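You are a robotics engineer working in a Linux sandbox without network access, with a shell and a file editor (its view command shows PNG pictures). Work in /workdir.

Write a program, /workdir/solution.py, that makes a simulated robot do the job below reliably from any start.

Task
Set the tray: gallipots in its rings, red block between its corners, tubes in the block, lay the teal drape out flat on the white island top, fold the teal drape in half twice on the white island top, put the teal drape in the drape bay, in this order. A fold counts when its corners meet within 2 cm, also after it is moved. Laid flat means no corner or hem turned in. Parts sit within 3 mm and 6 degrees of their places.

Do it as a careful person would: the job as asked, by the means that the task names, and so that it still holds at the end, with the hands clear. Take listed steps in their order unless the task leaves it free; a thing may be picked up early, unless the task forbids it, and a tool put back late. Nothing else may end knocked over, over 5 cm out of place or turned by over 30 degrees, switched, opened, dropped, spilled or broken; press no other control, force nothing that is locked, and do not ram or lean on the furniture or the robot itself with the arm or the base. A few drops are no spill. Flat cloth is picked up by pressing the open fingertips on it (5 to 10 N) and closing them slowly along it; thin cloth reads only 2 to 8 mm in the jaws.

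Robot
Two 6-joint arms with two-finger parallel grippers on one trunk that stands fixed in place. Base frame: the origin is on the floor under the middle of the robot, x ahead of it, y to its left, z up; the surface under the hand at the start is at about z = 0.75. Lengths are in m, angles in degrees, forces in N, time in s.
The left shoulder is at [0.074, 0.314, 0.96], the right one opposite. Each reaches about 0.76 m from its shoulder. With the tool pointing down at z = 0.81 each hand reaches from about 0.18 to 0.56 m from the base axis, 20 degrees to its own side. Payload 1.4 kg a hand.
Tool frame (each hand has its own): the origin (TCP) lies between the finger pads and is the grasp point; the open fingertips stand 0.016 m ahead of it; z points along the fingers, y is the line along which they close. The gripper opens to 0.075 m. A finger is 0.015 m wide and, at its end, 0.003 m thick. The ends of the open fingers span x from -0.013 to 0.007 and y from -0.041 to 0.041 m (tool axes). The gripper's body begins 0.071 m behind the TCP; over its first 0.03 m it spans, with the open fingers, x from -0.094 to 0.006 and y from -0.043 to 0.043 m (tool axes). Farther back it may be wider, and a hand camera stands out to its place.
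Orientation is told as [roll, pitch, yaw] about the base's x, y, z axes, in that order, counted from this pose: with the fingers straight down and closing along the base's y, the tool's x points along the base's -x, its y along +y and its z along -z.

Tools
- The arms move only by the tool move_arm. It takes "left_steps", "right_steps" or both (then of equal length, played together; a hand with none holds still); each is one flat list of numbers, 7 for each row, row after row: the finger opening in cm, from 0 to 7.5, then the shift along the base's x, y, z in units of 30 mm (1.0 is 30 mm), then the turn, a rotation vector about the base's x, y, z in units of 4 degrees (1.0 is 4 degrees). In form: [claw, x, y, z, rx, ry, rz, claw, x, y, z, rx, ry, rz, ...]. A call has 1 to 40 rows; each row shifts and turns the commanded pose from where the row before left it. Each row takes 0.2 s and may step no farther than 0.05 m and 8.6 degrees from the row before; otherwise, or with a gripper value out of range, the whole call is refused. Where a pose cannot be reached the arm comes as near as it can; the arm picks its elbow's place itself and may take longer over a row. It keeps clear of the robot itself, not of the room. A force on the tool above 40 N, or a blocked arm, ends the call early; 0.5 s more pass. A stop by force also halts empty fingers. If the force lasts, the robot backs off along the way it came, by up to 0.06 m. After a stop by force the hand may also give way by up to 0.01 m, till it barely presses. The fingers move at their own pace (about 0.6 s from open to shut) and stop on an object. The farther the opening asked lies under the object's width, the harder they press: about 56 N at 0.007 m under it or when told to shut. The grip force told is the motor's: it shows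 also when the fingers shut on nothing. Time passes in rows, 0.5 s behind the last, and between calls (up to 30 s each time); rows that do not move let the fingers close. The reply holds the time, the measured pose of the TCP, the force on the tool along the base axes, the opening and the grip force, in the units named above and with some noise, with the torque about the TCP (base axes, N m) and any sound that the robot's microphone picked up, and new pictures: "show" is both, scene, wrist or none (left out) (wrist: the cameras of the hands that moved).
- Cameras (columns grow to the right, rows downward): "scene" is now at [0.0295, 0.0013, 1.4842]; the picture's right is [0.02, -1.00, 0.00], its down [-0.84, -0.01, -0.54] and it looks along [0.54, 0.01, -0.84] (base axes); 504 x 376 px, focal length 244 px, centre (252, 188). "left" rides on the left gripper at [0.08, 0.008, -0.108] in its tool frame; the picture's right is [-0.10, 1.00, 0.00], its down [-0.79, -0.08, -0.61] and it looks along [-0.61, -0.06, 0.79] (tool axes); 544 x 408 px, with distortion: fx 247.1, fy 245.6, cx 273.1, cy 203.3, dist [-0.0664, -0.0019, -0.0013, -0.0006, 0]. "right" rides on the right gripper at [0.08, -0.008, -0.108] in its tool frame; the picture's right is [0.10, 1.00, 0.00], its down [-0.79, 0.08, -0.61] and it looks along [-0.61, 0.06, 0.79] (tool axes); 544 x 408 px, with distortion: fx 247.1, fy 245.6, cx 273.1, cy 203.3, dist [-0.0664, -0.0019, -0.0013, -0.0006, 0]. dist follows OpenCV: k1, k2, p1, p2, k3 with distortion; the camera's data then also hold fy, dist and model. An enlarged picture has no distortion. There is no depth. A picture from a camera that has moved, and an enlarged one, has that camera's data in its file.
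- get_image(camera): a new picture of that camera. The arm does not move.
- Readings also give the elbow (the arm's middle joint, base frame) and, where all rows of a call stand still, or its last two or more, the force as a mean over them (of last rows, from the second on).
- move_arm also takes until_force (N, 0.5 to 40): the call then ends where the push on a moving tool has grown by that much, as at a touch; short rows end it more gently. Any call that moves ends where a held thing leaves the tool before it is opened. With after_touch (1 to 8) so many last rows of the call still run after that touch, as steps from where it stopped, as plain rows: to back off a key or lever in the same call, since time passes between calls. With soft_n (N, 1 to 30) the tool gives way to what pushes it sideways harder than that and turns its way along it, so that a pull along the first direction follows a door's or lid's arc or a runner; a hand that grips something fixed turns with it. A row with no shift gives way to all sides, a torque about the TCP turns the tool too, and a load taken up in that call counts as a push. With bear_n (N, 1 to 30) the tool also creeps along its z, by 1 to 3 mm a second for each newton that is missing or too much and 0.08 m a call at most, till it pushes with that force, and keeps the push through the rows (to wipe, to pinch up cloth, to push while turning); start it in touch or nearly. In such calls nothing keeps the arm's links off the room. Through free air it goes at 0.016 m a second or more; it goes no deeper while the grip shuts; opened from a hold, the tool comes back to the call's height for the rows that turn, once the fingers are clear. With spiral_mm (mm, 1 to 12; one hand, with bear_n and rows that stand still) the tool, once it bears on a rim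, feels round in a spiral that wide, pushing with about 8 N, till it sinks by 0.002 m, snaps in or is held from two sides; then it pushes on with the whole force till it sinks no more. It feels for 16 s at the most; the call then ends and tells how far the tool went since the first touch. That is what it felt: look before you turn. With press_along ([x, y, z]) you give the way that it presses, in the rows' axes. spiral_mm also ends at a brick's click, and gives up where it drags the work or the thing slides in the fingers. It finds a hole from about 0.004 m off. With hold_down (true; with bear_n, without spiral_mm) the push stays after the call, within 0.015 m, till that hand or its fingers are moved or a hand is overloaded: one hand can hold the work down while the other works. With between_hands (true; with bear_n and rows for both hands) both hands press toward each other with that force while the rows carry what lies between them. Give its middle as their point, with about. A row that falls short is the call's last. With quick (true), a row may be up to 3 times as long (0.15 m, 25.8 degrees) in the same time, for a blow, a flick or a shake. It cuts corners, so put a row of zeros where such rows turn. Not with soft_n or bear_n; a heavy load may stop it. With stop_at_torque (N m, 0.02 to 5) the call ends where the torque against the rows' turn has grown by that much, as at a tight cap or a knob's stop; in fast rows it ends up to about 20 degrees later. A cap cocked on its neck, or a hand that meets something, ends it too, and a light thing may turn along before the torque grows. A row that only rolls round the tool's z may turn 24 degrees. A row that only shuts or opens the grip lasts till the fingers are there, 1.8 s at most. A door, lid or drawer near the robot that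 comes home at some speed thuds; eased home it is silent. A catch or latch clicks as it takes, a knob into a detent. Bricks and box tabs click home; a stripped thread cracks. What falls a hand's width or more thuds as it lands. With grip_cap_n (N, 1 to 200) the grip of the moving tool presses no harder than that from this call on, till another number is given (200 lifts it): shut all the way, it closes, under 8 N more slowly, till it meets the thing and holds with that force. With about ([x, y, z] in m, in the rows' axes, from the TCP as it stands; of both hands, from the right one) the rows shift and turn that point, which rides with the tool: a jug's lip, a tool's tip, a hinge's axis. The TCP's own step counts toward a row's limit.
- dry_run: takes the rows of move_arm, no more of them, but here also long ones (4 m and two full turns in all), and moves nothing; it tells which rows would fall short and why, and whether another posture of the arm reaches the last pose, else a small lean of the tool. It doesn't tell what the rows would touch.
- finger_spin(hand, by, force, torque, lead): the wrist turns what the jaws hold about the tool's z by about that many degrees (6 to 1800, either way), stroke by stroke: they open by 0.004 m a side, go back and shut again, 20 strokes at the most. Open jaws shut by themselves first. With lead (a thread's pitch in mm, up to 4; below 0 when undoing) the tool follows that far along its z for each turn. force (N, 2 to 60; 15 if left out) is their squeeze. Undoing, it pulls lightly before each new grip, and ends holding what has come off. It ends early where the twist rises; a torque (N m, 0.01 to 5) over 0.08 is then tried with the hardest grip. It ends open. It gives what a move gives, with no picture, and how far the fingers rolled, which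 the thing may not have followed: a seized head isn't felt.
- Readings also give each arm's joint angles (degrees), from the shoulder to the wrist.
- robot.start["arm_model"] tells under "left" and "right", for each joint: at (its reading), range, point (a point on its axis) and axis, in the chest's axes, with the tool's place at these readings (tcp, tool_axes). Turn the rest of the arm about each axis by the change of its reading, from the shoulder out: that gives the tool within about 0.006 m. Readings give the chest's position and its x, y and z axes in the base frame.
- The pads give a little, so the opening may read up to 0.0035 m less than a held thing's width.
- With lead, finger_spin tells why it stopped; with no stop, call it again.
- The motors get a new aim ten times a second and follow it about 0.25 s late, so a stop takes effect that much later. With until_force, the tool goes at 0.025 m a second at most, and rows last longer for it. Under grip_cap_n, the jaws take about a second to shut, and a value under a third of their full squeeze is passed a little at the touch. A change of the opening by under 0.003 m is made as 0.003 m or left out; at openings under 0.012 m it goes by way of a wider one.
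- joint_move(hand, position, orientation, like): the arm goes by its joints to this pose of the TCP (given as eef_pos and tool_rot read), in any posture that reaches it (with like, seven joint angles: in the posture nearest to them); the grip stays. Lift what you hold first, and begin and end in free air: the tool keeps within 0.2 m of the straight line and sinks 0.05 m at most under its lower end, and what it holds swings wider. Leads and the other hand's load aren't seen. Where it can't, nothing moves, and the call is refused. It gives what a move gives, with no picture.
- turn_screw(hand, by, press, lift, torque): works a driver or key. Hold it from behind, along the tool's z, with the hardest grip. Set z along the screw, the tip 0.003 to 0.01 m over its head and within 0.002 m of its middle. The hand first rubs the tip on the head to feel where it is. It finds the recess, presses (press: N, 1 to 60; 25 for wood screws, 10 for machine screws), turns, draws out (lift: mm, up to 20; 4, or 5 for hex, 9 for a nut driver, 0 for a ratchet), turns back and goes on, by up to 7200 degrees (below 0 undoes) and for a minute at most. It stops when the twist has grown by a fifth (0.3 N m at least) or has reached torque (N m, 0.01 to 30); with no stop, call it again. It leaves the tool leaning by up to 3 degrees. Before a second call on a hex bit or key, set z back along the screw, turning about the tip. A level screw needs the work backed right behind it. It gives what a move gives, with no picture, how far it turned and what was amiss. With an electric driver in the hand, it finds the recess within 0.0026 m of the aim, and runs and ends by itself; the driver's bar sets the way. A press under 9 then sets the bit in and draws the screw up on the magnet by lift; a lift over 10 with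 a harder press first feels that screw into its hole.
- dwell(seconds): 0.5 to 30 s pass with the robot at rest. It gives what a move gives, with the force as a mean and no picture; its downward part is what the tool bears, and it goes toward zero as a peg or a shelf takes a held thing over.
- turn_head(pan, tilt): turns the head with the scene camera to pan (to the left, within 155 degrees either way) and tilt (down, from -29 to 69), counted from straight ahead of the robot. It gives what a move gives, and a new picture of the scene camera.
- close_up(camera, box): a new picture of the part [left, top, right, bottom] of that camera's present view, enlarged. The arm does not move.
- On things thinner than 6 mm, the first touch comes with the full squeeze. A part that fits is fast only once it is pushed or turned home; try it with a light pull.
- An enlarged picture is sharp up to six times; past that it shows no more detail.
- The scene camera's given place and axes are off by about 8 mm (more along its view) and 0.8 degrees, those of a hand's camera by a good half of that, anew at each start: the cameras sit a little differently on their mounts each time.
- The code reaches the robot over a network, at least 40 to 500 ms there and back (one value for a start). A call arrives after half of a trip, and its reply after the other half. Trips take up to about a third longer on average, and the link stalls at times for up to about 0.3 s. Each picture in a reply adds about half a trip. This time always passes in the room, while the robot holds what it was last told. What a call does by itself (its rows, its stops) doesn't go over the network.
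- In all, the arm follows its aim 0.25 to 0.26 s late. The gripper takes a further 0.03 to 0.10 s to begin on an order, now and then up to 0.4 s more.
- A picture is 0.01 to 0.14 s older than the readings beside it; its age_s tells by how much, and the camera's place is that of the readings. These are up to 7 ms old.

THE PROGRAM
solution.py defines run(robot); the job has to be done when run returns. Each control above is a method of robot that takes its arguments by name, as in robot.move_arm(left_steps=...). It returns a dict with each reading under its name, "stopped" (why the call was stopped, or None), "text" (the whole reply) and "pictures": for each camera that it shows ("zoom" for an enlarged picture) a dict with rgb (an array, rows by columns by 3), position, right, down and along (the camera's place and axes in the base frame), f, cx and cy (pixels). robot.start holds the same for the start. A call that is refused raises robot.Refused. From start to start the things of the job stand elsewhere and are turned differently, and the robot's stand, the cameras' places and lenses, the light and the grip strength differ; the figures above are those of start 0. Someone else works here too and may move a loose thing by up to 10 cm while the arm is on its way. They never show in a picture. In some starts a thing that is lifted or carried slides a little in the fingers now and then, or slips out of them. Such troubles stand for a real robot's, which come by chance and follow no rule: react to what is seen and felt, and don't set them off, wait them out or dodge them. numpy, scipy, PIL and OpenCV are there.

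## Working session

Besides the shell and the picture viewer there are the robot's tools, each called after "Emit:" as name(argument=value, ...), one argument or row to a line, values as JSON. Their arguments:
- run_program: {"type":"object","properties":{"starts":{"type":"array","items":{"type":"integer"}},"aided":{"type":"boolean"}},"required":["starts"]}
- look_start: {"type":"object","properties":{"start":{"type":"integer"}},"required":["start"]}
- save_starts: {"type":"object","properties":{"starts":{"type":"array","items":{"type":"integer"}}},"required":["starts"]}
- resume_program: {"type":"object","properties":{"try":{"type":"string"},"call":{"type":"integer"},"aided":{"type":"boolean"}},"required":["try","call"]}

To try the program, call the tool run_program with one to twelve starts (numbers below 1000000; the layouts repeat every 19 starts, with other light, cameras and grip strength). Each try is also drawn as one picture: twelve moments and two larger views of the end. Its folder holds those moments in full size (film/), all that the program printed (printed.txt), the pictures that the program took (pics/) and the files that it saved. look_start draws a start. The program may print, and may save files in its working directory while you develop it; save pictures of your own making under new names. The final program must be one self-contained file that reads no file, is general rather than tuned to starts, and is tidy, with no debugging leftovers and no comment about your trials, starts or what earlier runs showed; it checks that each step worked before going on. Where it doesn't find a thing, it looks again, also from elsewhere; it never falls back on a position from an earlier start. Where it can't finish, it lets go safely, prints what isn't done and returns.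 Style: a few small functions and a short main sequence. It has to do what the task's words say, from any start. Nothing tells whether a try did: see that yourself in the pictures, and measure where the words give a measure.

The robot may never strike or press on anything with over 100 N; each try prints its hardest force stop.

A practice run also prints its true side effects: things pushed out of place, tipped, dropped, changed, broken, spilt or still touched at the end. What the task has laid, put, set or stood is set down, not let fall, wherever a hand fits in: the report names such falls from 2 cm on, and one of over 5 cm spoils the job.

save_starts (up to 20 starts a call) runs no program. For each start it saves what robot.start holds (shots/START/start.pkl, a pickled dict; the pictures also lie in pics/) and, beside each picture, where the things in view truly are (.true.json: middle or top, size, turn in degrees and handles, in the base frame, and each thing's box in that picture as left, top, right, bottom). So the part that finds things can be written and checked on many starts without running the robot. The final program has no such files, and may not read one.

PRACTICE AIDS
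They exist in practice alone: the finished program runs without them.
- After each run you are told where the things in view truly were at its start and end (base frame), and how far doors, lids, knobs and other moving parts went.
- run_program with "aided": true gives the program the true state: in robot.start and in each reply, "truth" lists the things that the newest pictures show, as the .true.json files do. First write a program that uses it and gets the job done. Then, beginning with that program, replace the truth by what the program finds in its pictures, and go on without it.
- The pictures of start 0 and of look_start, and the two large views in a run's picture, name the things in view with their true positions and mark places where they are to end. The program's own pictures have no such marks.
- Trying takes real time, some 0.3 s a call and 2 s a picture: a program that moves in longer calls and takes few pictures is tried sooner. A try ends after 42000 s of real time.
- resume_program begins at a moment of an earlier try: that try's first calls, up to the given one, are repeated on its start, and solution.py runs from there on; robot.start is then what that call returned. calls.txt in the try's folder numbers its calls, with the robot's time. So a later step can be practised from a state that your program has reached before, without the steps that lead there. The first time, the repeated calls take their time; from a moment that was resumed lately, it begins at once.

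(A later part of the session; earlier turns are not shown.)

```bash
cd /workdir && cat dev/p5_drape.py
```

```text
# ---------------------------------------------------------------- holding the drape by a hem

FINGER_END = 0.016
EMPTY = 0.0008                 # shut jaws that read less hold no cloth
TWO_LAYERS = (0.00205, 0.0036)  # what they read on two flat layers
BITE, BESIDE = 0.0365, 0.008   # a hem is taken with one finger so far inside it and one so far beside it
LEANS, ROLLS = np.arange(-36, 73, 6), np.arange(-42, 91, 6)
LOW_TILTS = [(lean, roll) for lean in range(0, 49, 6) for roll in (54, 48, 42)]


class Hold:
    """A hand's place on a hem, so far along it from a corner; `inward` points across the hem into the cloth."""

    def __init__(self, arm, corner, along, reach, inward, yaw=-90, lean=0):
        self.arm, self.corner, self.along, self.reach, self.inward = arm, corner, along, reach, inward
        self.yaw, self.lean, self.roll = yaw, lean, 0
        self.hem = self.start = corner    # the place as sighted, and where the fingers shut
        self.taken = 0                    # how far inside the hem they hold

    @property
    def tip(self):
        return placed(self.arm.pose, [0, 0, FINGER_END])

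    def pose(self, tip, lean, roll):
        """The tool's pose, leaning along the hem and rolled inwards about it, with the fingertips there."""
        unrolled = hand_pose(tip, heading(self.inward) + self.yaw, lean)
        axes = turn(np.cross(self.inward, UP) * np.radians(roll)) @ unrolled[:3, :3]
        return frame(tip - axes @ [0, 0, FINGER_END], axes)

    def place(self, corner):
        """Where the fingertips belong when the corner lies there."""
        return level(corner + (self.along + self.inward) * self.reach, TOP)

    def sight(self, view, doubt):
        """Finds the corner, and the hand's place on the hem, in a picture; tells whether both show."""
        points = teal_outline(view)
        corner = sight_corner(points, self.corner, self.along, self.inward, doubt) if self.reach else self.corner
        hem = None if corner is None else sight_hem(points, corner + self.along * self.reach, self.inward)
        if hem is not None:
            self.corner, self.hem = corner, level(hem, TOP)
        return hem is not None

    def ease(self, tips, roll, other, rolls=ROLLS, force=0):
        """The lean and roll nearest to the wanted ones that reach these places at ease beside the other arm."""
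        best = (np.inf, None)
        for cost, *tilt in sorted((1.5 * abs(a - self.lean) + abs(b - roll), a, b) for a in LEANS for b in rolls):
            if cost >= best[0]:
                break
            for tip in tips:
                cost += self.arm.strain(self.pose(tip, *tilt), other, force) / len(tips) if cost < best[0] else 0
            best = min(best, (cost, tilt), key=lambda option: option[0])
        if best[1] is None:
            raise Failed(f"the drape is out of the {self.arm.side} arm's reach")
        return best[1]


def look_at_hem(rig, hold, tilt):
    """Brings the hand over its place on the hem, and returns a picture that shows the corner."""
    arm = hold.arm
    for back, doubt in ((0.07, 0.04), (0.15, 0.12), (0.07, 0.04), (0.11, 0.04), (0.15, 0.04)):
        tip = level(hold.corner + hold.along * hold.reach + hold.inward * 0.01, TOP)
        away = unit(UP * 0.4 - hold.pose(tip, *hold.ease([tip], tilt, NO_BALLS))[:3, 2])
        over = tip + away * back
        rig.travel({arm: hold.pose(over, *hold.ease([tip + UP * 0.01, over], tilt, rig.hull_beside(arm)))})
        view = rig.look(arm)
        if hold.sight(view, doubt) and doubt < 0.05:
            return view
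    raise Slipped("the drape's hem was not where it had been seen")


def scoop(rig, hold):
    """Presses one fingertip on the cloth, and sweeps the hem up against it with the other."""
    arm, force = hold.arm, 10
    for bite in BITE + np.array([0, 0.003, 0.006, 0.009]):
        arm.opening = opening = bite + BESIDE
        widths = np.r_[np.arange(opening, 0.0115, -0.005), 0]
        tilts = np.degrees(0.0006 / np.maximum(widths, 0.02))
        view, aim = look_at_hem(rig, hold, tilts[0]), bite + 0.0015
        for excess in np.arange(0.002, 0.009, 0.001):
            tip = hold.hem + hold.inward * (aim - opening / 2)
            lean, _ = hold.ease([tip, tip + hold.inward * opening / 2], tilts[0], rig.hull_beside(arm), tilts[:1], force)
            lower = rig.press(arm, hold.pose(tip, lean, tilts[0]), force)
            view.refresh()
            hold.sight(view, 0.04)
            off = (hold.tip - hold.hem) @ hold.inward + opening / 2 - bite
            log('NOTE press', arm.side, round(lower, 4), 'lean', lean, 'off', round(off, 4), 'J3', round(np.degrees(arm.angles[2])))
            if abs(lower) < 0.004 and -0.0015 < off < excess:
                break
            aim -= np.clip(off / 2, -0.002, 0.002) * (abs(lower) < 0.004)
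        inner = level(hold.tip + hold.inward * opening / 2, TOP)
        poses = [hold.pose(inner - hold.inward * max(width, 0.003) / 2, lean, tilt) for width, tilt in zip(widths, tilts)]
        if rig.play({arm: arm.aims(poses[1:], -force * UP)}, {arm: widths[1:]}):
            rig.grip([arm], 0)
        poses = [shifted(pose, UP * 0.012) for pose in poses]
        rig.move({arm: poses[-1:]}, speed=0.05, learn=False)
        hold.taken = (inner - hold.hem) @ hold.inward
        log('NOTE scoop', arm.side, arm.width, 'taken', round(hold.taken, 4), 'reach', round((inner - hold.corner) @ hold.along, 4))
        if arm.width > EMPTY:
            hold.reach, hold.start, hold.lean = (inner - hold.corner) @ hold.along, inner, lean
            return
        rig.play({arm: arm.aims(poses[::-1], np.zeros(3))}, {arm: widths[::-1]})
        rig.move({arm: [shifted(poses[0], UP * 0.04)]})
    raise Failed("the drape's hem could not be picked up")


def gather(rig, hold, slant):
    """Sets a fingertip on the table on either side of a corner, and shuts them on all its layers."""
    arm, force = hold.arm, 9
    for hold.reach in hold.reach + np.array([0, 0.003, 0.006]):
        arm.opening, hold.lean = min(OPEN, 3 * hold.reach + 0.028), 6
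        view, hold.lean = look_at_hem(rig, hold, 0), slant
        for _ in range(4):
            lean, _ = hold.ease([hold.place(hold.corner)], 0, rig.hull_beside(arm), [0], force)
            lower = rig.press(arm, hold.pose(hold.place(hold.corner), lean, 0), force)
            view.refresh()
            hold.sight(view, 0.04)
            if max(abs(lower), apart(hold.tip, hold.place(hold.corner))) < 0.004:
                break
        pose, hold.start = hold.pose(level(hold.tip, TOP), lean, 0), level(hold.tip, TOP)
        widths = np.r_[np.arange(arm.opening - 0.008, 0.0115, -0.008), 0]
        if rig.play({arm: arm.aims([pose] * len(widths), -force * UP)}, {arm: widths}):
            rig.grip([arm], 0)
        log('NOTE key gather', arm.side[0], arm.width, 'lean', lean, ((hold.tip - hold.corner) @ np.c_[hold.inward, hold.along] * 1000).round())
        taken = (hold.tip - hold.corner) @ (hold.inward + hold.along) / 2
        rig.move({arm: [shifted(pose, UP * 0.012)]}, speed=0.05, learn=False)
        if arm.width > EMPTY:
            hold.reach, hold.taken, hold.lean = taken, taken, lean
            return
        rig.grip([arm], OPEN)
        rig.move({arm: [shifted(pose, UP * 0.05)]})
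    raise Failed("the drape's corner could not be picked up")


def lower_finger(hold, tilt, along, inward, up, opening=OPEN):
    """The pose of the rolled hand that has its lower fingertip so far along, inwards and up from the corner."""
    across = hold.inward * np.cos(np.radians(tilt[1])) + UP * np.sin(np.radians(tilt[1]))
    tip = level(hold.corner, TOP + up) + hold.along * along + hold.inward * inward
    return hold.pose(tip + across * (opening / 2 + 0.003), *tilt)


def easiest_tilt(rig, hold, steps):
    """The least strain with which the lower finger takes these steps, and the lean and roll for it."""
    other = rig.hull_beside(hold.arm) - [0, 0, 0, 0.008]
    return min((max(hold.arm.strain(lower_finger(hold, tilt, *step), other) for step in steps)
                + 0.1 * abs(tilt[0] - 24) - tilt[1], tilt) for tilt in LOW_TILTS)


def face_corner(rig, hold, last_step):
    """Sets the lower finger on the top in front of the corner, and finds the corner from there."""
    arm, points, beside = hold.arm, survey_drape(rig), (0.01, -0.028)
    arm.opening, hold.corner = OPEN, points[(points @ (hold.along + hold.inward)).argmin()]
    _, tilt = easiest_tilt(rig, hold, [(*beside, 0), last_step])
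    log('PEEK', _N[0]); log('NOTE trace', arm.side[0], tilt, mm(hold.corner[:2]))
    rig.travel({arm: lower_finger(hold, tilt, *beside, 0.05)})
    rig.feel_top(arm, lower_finger(hold, tilt, *beside, 0), 4)
    seen = sight_corner(teal_outline(rig.look(arm)), hold.corner, hold.along, hold.inward, 0.05)
    hold.corner = hold.corner if seen is None else seen


def slip_under(rig, hold, holder, depth, space):
    """Slides the lower finger under the hem beside the hand that holds it up; tells whether cloth covers it now."""
    arm, (far, aside) = hold.arm, (holder.tip - hold.corner) @ np.c_[hold.along, hold.inward]
    stroke, ways = np.array([(0, -0.042, 0.022), (0, -0.016, 0.018), (0, -0.011, 0.002), (-0.055, depth - 0.012, 0)]), []
    for along in far - space - np.array([0, 0.006, 0.015, 0.025, 0.035]):
        hem = (aside - holder.taken) * along / far
        steps, entry = stroke + (along, hem, 0), hold.corner + hold.along * along + hold.inward * hem
        strain, tilt = easiest_tilt(rig, hold, steps)
        ways.append((strain - 2000 * along, tilt, steps, level(entry, TOP + 0.008)))
    _, tilt, steps, guess = min(ways, key=lambda way: way[0])
    hold.lean, hold.roll = tilt
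    log('NOTE trace in', mm([far, aside, far - steps[0][0]]), tilt)
    if rig.move({arm: [shifted(arm.pose, UP * 0.015), lower_finger(hold, tilt, *steps[0])]}, 0.08):
        return False
    hem = sight_hem(teal_outline(rig.look(arm), guess[2]), guess, hold.inward, 0.04)
    log('PEEKB', _N[0]); log('NOTE key hem', None if hem is None else mm((hem - guess) @ hold.inward))
    poses = [shifted(lower_finger(hold, tilt, *step), 0 if hem is None else hem - guess) for step in steps]
    if rig.move({arm: poses[1:3]}, 0.06):
        return False
    log(TRUTH and log('PEEKS', rig.look(holder.arm).n) or None); log(TRUTH and log('PEEKD', rig.look(arm).n) or None)
    if rig.move({arm: poses[2:]}, 0.05, -0.6 * UP):
        return False
    view = rig.look(arm)
    log('PEEKE', _N[0])
    finger = [[(0, np.copysign(y, -arm.pose[2, 1]), 0.008) for y in np.linspace(0.035, 0.045, 11)]]
    return view.sample(teal_mask(view).astype(np.float32), placed(arm.pose, finger)).min() > 0.5


def raised(hold, height):
    """Where a hand holds its corner up so that the hem runs taut to the other corner."""
    return hold.start + (hold.inward + hold.along / 3) * height ** 2 / 0.2 + UP * height


def run_to_corner(rig, hold, holder, steps):
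    """Runs the lower finger along under the hem, slackens it and shuts the jaws; tells whether they hold two layers."""
    arm, (_, tilt) = hold.arm, easiest_tilt(rig, hold, [steps[0], steps[-1]])
    halfway = lower_finger(hold, np.mean([tilt, (hold.lean, hold.roll)], 0), 0.06, steps[0][1] + 0.006, 0.001)
    poses, (hold.lean, hold.roll) = [lower_finger(hold, tilt, *step) for step in steps], tilt
    if rig.move({arm: [halfway, poses[0]]}, speed=0.05, push=-1.5 * UP):
        return False
    log(TRUTH and log('PEEKC', rig.look(arm).n) or None)
    carry(rig, {holder: [holder.tip + holder.along * V('give', 0.01) - UP * V('sink', 0.008)]}, speed=0.05)
    if rig.play({arm: arm.aims(poses, np.zeros(3))}, {arm: [step[3] for step in steps]}):
        rig.grip([arm], 0)
    log('NOTE key traced', arm.side[0], arm.width); peek(rig, arm); pairs(rig, 't')
    return TWO_LAYERS[0] < arm.width < TWO_LAYERS[1]


def take_corner(rig, hold, holder, lift, space):
    """Takes a corner by its faces; the other hand holds the hem up so high, and so far from where the finger enters."""
    for height, depth in ((lift, 0.028), (lift + 0.004, 0.032)):
        steps = [(0.02, depth, 0.007 * (1 - width / OPEN), width) for width in (*np.arange(OPEN, 0.012, -0.01), 0)]
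        carry(rig, {holder: [raised(holder, height)]}, speed=0.08)
        face_corner(rig, hold, steps[-1])
        if slip_under(rig, hold, holder, depth, space) and run_to_corner(rig, hold, holder, steps):
            hold.reach, hold.taken, hold.start = 0.023, 0.014, level(hold.tip, TOP)
            return
        log('NOTE key missed')
        hold.arm.opening = max(hold.arm.opening, 0.02)
        way_out = np.array([[0, 0.005], [0.045, 0.01], [0.045, 0.07]]) @ [-hold.inward, UP]
        carry(rig, {hold: hold.tip + way_out}, speed=0.06)
        rest(rig, [hold.arm])
    raise Slipped("the drape's corner could not be taken between the fingers")


def carry(rig, ways, tilts=None, speed=0.12, push=(0, 0, 0)):
    """Takes the fingertips of each hold through its points, all in step; tilts holds yaw, lean and roll for each."""
    last, paths = {hold: hold.tip for hold in ways}, {hold.arm: [] for hold in ways}
    hulls = {arm: arm.hull(arm.angles + arm.offsets) for arm in rig.arms}
    for index, ends in enumerate(zip(*ways.values())):
        count = int(max(np.linalg.norm(end - last[hold]) for hold, end in zip(ways, ends)) / (0.6 * speed)) + 1
        for hold, tilt in zip(ways, np.broadcast_to(tilts[index], (2, 3)) if tilts else []):
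            hold.yaw, hold.lean, hold.roll = tilt
        for tips in np.linspace(list(last.values()), ends, count + 1)[1:]:
            for hold, tip in zip(ways, tips):
                arm, other = hold.arm, hulls[rig.other(hold.arm)]
                pose = hold.pose(tip, *hold.ease([tip], hold.roll, other))
                paths[arm].append(pose)
                hulls[arm] = arm.hull(arm.solve(pose)[0] + arm.offsets)
        last = dict(zip(ways, ends))
    if rig.move(paths, speed=speed, push=push) or any(hold.arm.opening == 0 and hold.arm.width < EMPTY for hold in ways):
        raise Slipped("the drape slipped out of the fingers")


def settle_tips(rig, ends):
    for _ in range(2):
        off = {hold: [end] for hold, end in ends.items() if np.linalg.norm(end - hold.tip) > 0.0015}
        if off:
            carry(rig, off)


def let_go(rig, ends, opening=0.06, stroke=()):
    """Opens the fingers at these places just over the top, so that the hem unrolls, and withdraws by way of a stroke."""
    settle_tips(rig, ends)
    log(note_release(rig, ends))
    arms = [hold.arm for hold in ends]
    rig.grip(arms, opening, round(opening / 0.02))
    way = np.array([*stroke, (0.03, 0.09)] if stroke else [(0, 0.06), (0, 0.11)])
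    carry(rig, {hold: level(hold.tip, TOP) + way @ [hold.inward, UP] for hold in ends}, speed=0.06 if stroke else 0.12)
    rest(rig, arms)


def rest(rig, arms):
    for arm in arms[::-1]:
        rig.travel({arm: rest_pose(arm)})


# ---------------------------------------------------------------- sliding the drape under the fingertips
< truncated lines 270-331 >
...d in ends.items()}, [(-90, 0, 75)])
    rig.call("dwell", seconds=1.5)
    log(hang(rig))
    path = np.array([[run, 0, high], [run, 0, high - V('drop', 0.026)], [run, 0, high - 0.07], [run - 0.025, 0, run - 0.025],
                     [0.2, 0, 0.225], [0.04, 0, 0.07]])
    tilts = [(-90, 0, roll) for roll in (75, 75, 75, 70, 45, 36)]
    carry(rig, {hold: end + path for hold, end in ends.items()}, tilts, speed=0.23)
    ends = {hold: end + [0.006, 0, 0.028] for hold, end in ends.items()}
    carry(rig, {hold: [end] for hold, end in ends.items()}, speed=0.08)
    let_go(rig, ends)


def draw_out(rig, arm, corners, length, inset, farthest):
    """Draws the second of three corners away from the first if a ridge keeps their side short of its length."""
    inwards, short = unit(corners[::2] - corners[1]), length - apart(*corners[:2])
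    if short > 0.012:
        log('NOTE key draw', arm.side[0], mm(short))
        slide_cloth(rig, arm, corners[1] + inset @ inwards, -inwards[0] * min(short - 0.004, farthest))
        rest(rig, [arm])


def lay_flat(rig, tray):
    for _ in range(4):
        spread(rig, tray)
        ends = four_corners(survey_drape(rig))
        for arm, order in zip(rig.arms, ([3, 0, 1], [2, 1, 0])):
            draw_out(rig, arm, ends[order], FLAT[0], [0.015, 0.025], 0.01)
        points = survey_drape(rig)
        log('PEEK', _N[0]); corners(); log('NOTE key blunt', np.array(blunt_corners(points)).astype(int))
        if has_size(points, FLAT, 0.013) and not any(blunt_corners(points)):
            return
    raise Failed("the drape would not lie flat")


def far_corner(view, hold, guess, doubts):
    """The corner that lies across the cloth from this hold, as near to the guess as it shows; or None."""
    points = teal_outline(view)
    sightings = [sight_corner(points, guess, hold.along, -hold.inward, doubt) for doubt in doubts]
    return next((corner for corner in sightings if corner is not None), None)


def near_holds(rig, reach, yaw=-90):
    left, right, far_right, far_left = four_corners(survey_drape(rig))
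    way = unit(far_left + far_right - left - right)
    across = np.cross(way, UP)
    return [Hold(*place, reach, way, yaw) for place in zip(rig.arms, (left, right), (across, -across))]


class Fold:
    """Two held corners on their way to the free ones; leads tell how far aside and short of these to let go."""

    def __init__(self, rig, holds, length, leads):
        self.rig, self.holds, self.leads, self.way = rig, holds, leads, holds[0].inward
        self.length, self.taken = length, np.mean([hold.taken for hold in holds])
        self.half = length / 2 - 0.018 - self.taken
        self.free, self.unseen, self.mark = {}, set(holds), None

    def draw_up(self, far, tilts):
        """Lifts the held corners till the free ones are drawn to this distance from the robot."""
        near = np.mean([hold.corner[0] for hold in self.holds])
        ahead, high = 0.25 - near - self.taken, self.length + 0.325 - self.taken - far
        rise = np.array([[0, 0.06], [ahead, self.half], [ahead, high], [ahead + 0.03, self.half]]) @ [self.way, UP]
        carry(self.rig, {hold: hold.start + hold.along * 0.003 + rise for hold in self.holds}, tilts)
        self.free = {hold: hold.corner + self.way * (far - near) for hold in self.holds}
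        self.look()

    def sight(self, hold, view, doubts=(0.06, 0.1)):
        """Looks for the corner on which this hold is to land; one that has not been seen yet is taken to move with it."""
        corner = far_corner(view, hold, self.free[hold], doubts)
        log(note_free(hold, corner, self.free))
        if corner is not None and view.pose[2, 3] > TOP + 0.085:
            self.unseen, shift = self.unseen - {hold}, corner - self.free[hold]
            for other in self.unseen | {hold}:
                self.free[other] = self.free[other] + shift

    def ends(self, height):
        return {hold: level(self.free[hold], TOP + height)
                + hold.along * (hold.reach + aside) - self.way * (hold.taken + short)
                for hold, (aside, short) in zip(self.holds, self.leads)}

    def close_in(self, stages, tilts=None):
        """Takes the hands through places so far short of their ends and so high."""
        path = np.array(stages) @ [-self.way, UP]
        carry(self.rig, {hold: end + path for hold, end in self.ends(0).items()}, tilts, 0.09)

    def look(self):
        for hold in self.holds[::-1]:
            self.sight(hold, self.rig.look(hold.arm))

    def lay_over(self, *stages):
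        for stage in stages:
            self.close_in([self.half * np.array(stage)])
            self.look()

    def from_head(self):
        """The outline about the right free corner, as the head sees it between the hands."""
        corner = self.free[self.holds[1]]
        points = teal_outline(self.rig.zoom(corner + np.outer([-0.07, 0.07], [1, 1, 0])))
        log('PEEKG', _N[0])
        return points[apart(points, corner) < 0.08]

    def mark_corner(self):
        """Notes where the head sees the right free corner, if nothing hides it."""
        right, points = self.holds[1], self.from_head()
        corner = sight_corner(points, self.free[right], right.along, -self.way, 0.04)
        if corner is not None and apart(points, corner).min() < 0.003:
            self.mark = corner
            log('NOTE mark', mm(corner[:2]))

    def overhang(self):
        """How much too far to the right of the marked corner the head sees the held edge."""
        (left, right), points = self.holds, self.from_head()
        edge = (points[(points - right.tip) @ self.way > -0.005] - self.mark) @ right.along
        return 0.24 * (left.tip - right.tip) @ self.way - V('hang', 0.0105) - edge.min(initial=0)

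    def home_in(self, height):
        """Lands by sight of the loose corners, anew from above if far off; returns the hands' ends."""
        descent = [*self.half * np.array([(0.7, 0.9), (0.33, 0.5)]), (0.022, 0.035)]
        right, stages, bias = self.holds[1], [], 0
        for tries_left in range(3, -1, -1):
            self.close_in([*stages, (0, height)])
            points = teal_outline(self.rig.look(right.arm))
            points = points[apart(points, self.free[right]) < 0.055]
            if not len(points):
                break
            corner, lean = points[(points @ (right.along - self.way / 2)).argmin()], right.arm.pose[:3, 2] @ right.along
            end = corner + right.along * (0.008 + 0.045 * lean) - self.way * (0.039 - 0.02 * lean)
            if self.mark is not None:
                bias, self.mark = np.clip(0.8 * (self.overhang() - (end - right.tip) @ right.along), -0.018, 0.018), None
            end = end + right.along * bias
            shift, off = level(end - self.ends(0)[right], 0), apart(end, right.tip)
            self.free = {hold: corner + shift for hold, corner in self.free.items()}
            log('NOTE key home', mm(end - right.tip)[:2], 'bias', mm(bias))
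            if off < 0.004:
                break
            stages = descent if off > 0.008 and tries_left > 1 else []
        return self.ends(height)


def check_size(rig, sides, play, fault):
    if not has_size(survey_drape(rig), sides, play):
        raise Failed(fault)


def flip_hem(rig, spot, way, clear):
    """Pins the cloth with one fingertip, and opens the other one along it to push a turned hem over."""
    arm, force, widths = rig.left if spot[1] > -0.08 else rig.right, 7, np.linspace(0.015, OPEN, 13)
    hold, tilts = Hold(arm, spot, np.cross(way, UP), 0, way), np.degrees(clear / widths)
    lean, _ = hold.ease([spot, spot + way * 0.06], tilts[-1], rig.hull_beside(arm), tilts[-1:], force)
    poses = [hold.pose(level(spot, CLOTH) + way * width / 2, lean, tilt) for width, tilt in zip(widths, tilts)]
    arm.opening = widths[0]
    rig.travel({arm: shifted(poses[0], UP * 0.04)})
    rig.feel_top(arm, poses[0], force)
    rig.play({arm: arm.aims(poses[1:], -force * UP)}, {arm: widths[1:]})
    log(TRUTH and log('PEEKL', rig.look(arm).n) or None)
    way_out = np.array([[0, 0.007], [0.02, 0.009], [0.02, 0.05]]) @ [way, UP]
    carry(rig, {hold: level(hold.tip, CLOTH) + way_out}, speed=0.05)
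    rest(rig, [arm])


def unroll_hem(rig):
    """Turns the hem of the folded drape's upper half out, wherever it has stayed turned back."""
    for share, clear in ((30, 0.0015), (85, 0.0008), (50, 0.0003), (15, 0), (70, -0.0005), (30, -0.001), (None, None)):
        view, points = picture_drape(rig)
        corners = four_corners(points)
        lip, way = turned_hem(view, corners), unit([-1, -1, 1, 1] @ corners)
        if not len(lip):
            return
        log('NOTE key lip', len(lip)); log('PEEK', _N[0]); pairs(None, 'key')
        if share:
            asides, backs = ((lip - corners[3]) @ np.c_[np.cross(way, UP), -way]).T
            aside = np.percentile(asides, share, method="nearest")
            back = np.percentile(backs[np.abs(asides - aside) < 0.02], 85) + 0.028
            spot = corners[3] + np.cross(way, UP) * np.clip(aside, 0.025, DRAPE[1] - 0.025) - way * back
            flip_hem(rig, spot, way, clear)
    raise Failed("the drape's hem stays turned back")


def fold_once(rig, tray):
    holds = near_holds(rig, 0.015)
    for hold in holds[::-1]:
        scoop(rig, hold)
    fold = Fold(rig, holds, DRAPE[0], V('leads1', [(0.001, 0.013), (0.006, -0.0025)]))
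    fold.draw_up(max(0.46, tray[0, 3] + 0.145), [(-90, 0, 0)] * 4)
    fold.lay_over((0.5, 0.7), (0.27, 0.5))
    fold.close_in([(0.02, 0.047), (0, 0.027)], [[(-90, 30, roll), (-90, 0, roll)] for roll in (-18, -30)])
    let_go(rig, fold.ends(0.027))
    unroll_hem(rig)
    check_size(rig, DRAPE / [2, 1], 0.025, "the corners of the first fold do not meet")


def left_bound(tray):
    """How far to the left the folded drape may swing, well clear of the tray and within both hands' reach."""
    return placed(tray, TRAY_RIM)[:, 1].min() / 3 - 0.035


def turn_strip(rig, tray):
    """Turns the folded drape to the right by a quarter, sliding it under the fingertips of both hands."""
    corners = four_corners(survey_drape(rig))
    turned = heading(max([[1, -1, -1, 1], [-1, -1, 1, 1]] @ corners, key=np.linalg.norm)) - 90
    knots = np.add(V('knots', [[0.42, -0.235, -30], [0.445, -0.215, -60], [0.455, -0.165, -94]]), [0, left_bound(tray), 0])
    knots = np.vstack([[*corners.mean(0)[:2], turned], knots[[*(knots[:2, 2] < turned), True]]])
    path = np.vstack([knots[0], *(np.linspace(a, b, 4)[1:] for a, b in zip(knots, knots[1:]))])
    lefts, rights = np.swapaxes([placed(upright(level(place, CLOTH), place[2]), V('spots', [[-0.075, 0.075, 0], [0.01, -0.128, 0]]))
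                                 for place in path], 0, 1)
    left = touch_cloth(rig, rig.left, lefts[0], 4, 0.004, V('left_yaw', -18), roll=V('left_roll', 24))
    right = touch_cloth(rig, rig.right, rights[0], 4, 0.004, V('turn_yaw', 75), lean=12)
    tilts = [[(left.yaw + angle * V('follow', 1.25), 0, V('left_roll', 24)), (right.yaw + angle, 12, 0)] for angle in path[1:, 2] - path[0, 2]]
    carry(rig, {left: lefts[1:], right: rights[1:]}, tilts, V('turn_speed', 0.08), -4 * UP)
    lift_fingers(rig, [left, right])
    rest(rig, rig.arms)


def make_room(rig, tray):
    """Slides the turned strip away, so that both hands fit in at its near end."""
    corners = four_corners(survey_drape(rig))
    shift = [min(0.43, tray[0, 3] + 0.11) - corners[:2, 0].min(), left_bound(tray) - 0.085 - corners[0, 1], 0]
    slide_cloth(rig, rig.right, corners.mean(0) - [0, 0.016, 0], shift)
    rest(rig, [rig.right])
    draw_out(rig, rig.right, four_corners(survey_drape(rig))[:3], STRIP[1], [0.06, 0.045], 0.05)
    check_size(rig, STRIP, 0.04, "the first fold came apart as the drape was turned")


def take_end(rig):
    """Takes both corners at the near end of the strip by their faces: each hand holds the end up for the other."""
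    holds = left, right = near_holds(rig, 0.012, -45)
    corners, right.yaw = [hold.corner for hold in holds], 90
    gather(rig, left, V('slant', 30))
    carry(rig, {left: [raised(left, height) for height in (0.02, 0.035, 0.046)]},
          [(-55, 42, 0), (-72, 48, 0), (-90, 60, -12)], 0.1)
    take_corner(rig, right, left, V('lift', 0.045), V('space', 0.026))
    carry(rig, {left: [raised(left, 0.035), raised(left, 0.012) - left.inward * 0.012],
                right: [raised(right, 0.025), raised(right, 0.04)]},
          [[(-70, 36, 0), (90, 36, 30)], [(-45, 30, 0), (90, 54, 0)]], 0.08)
    let_go(rig, {left: left.tip}, 0.05)
    log(pairs(rig, 'g'))
    left.yaw = -90
    take_corner(rig, left, right, 0.044, 0.042)
    left.reach = max(0.036, apart(*corners) - right.reach - apart(left.tip, right.tip) - 0.022)
    log('NOTE key reach', mm([left.reach, apart(*corners), apart(left.tip, right.tip)]))
    for hold in holds:
        hold.corner = np.mean(corners, 0) - hold.along * STRIP[1] / 2
        hold.start = level(hold.corner + hold.along * hold.reach + hold.inward * right.reach, TOP)
    return holds


def fold_again(rig, tray):
    make_room(rig, tray)
    tilts = [[(-90, 24, roll), (90, 24, roll)] for roll in (24, 0, 0, 0, -24, -36)]
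    fold = Fold(rig, take_end(rig), DRAPE[1], V('leads2', [(0.003, 0.023), (0.002, 0.012)]))
    fold.draw_up(0.46, tilts[:4])
    log(None); BOX[0] = fold.free[fold.holds[1]] + [[0.07, 0.25, 0], [-0.19, -0.08, 0]]
    for stage in ((0.68, 0.8), (0.54, 0.68), (0.35, 0.5)):
        fold.lay_over(stage)
        fold.mark_corner()
    fold.close_in([(0.022, 0.035), (0.006, 0.02)], tilts[4:])
    let_go(rig, fold.home_in(0.018), 0.04, [(0.02, 0.022), (0.035, 0.037)])
    log('PEEKZ', rig.zoom(BOX.pop()).n); BOX.append(None)
    check_size(rig, DRAPE[::-1] / 2, 0.032, "the corners of the second fold do not meet")


def stow(rig, tray):
    """Slides the packet beside the bay, and draws it over the rim by the corner where its creases meet."""
    corners = four_corners(survey_drape(rig))
    log(pairs(None, 'key p', FOUR))
    slide_cloth(rig, rig.right, corners.mean(0), level(placed(tray, BAY + [-0.01, -0.2, 0]), CLOTH) - corners[0])
    rest(rig, [rig.right])
    hold = near_holds(rig, V('stow_reach', 0.014), -45)[0]
    log(pairs(None, 'key s', FOUR))
    gather(rig, hold, 42)
    log(pairs(rig, 'key h', FOUR))
    path = placed(tray, BAY + [[0.035, -0.19, 0.04], [0.07, -0.125, 0.05], [0.045, -0.02, 0.04], [0.005, 0.058, 0.03],
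                               [-0.073, V('bay_y', 0.094), 0.014]])
    carry(rig, {hold: path}, [(yaw, 24, 0) for yaw in (-58, -78, -74, -65, -54)], 0.08)
    log(pairs(rig, 'key c', FOUR))
    let_go(rig, {hold: path[-1]})
    points = placed(np.linalg.inv(tray), survey_drape(rig)) - BAY
    log('NOTE key bay', mm(points.min(0)[:2]), mm(points.max(0)[:2])); pairs(None, 'key b', FOUR)
    if np.abs(points[:, :2]).max() > BAY_HALF + 0.025:
        raise Failed("the drape does not lie within its bay")
```

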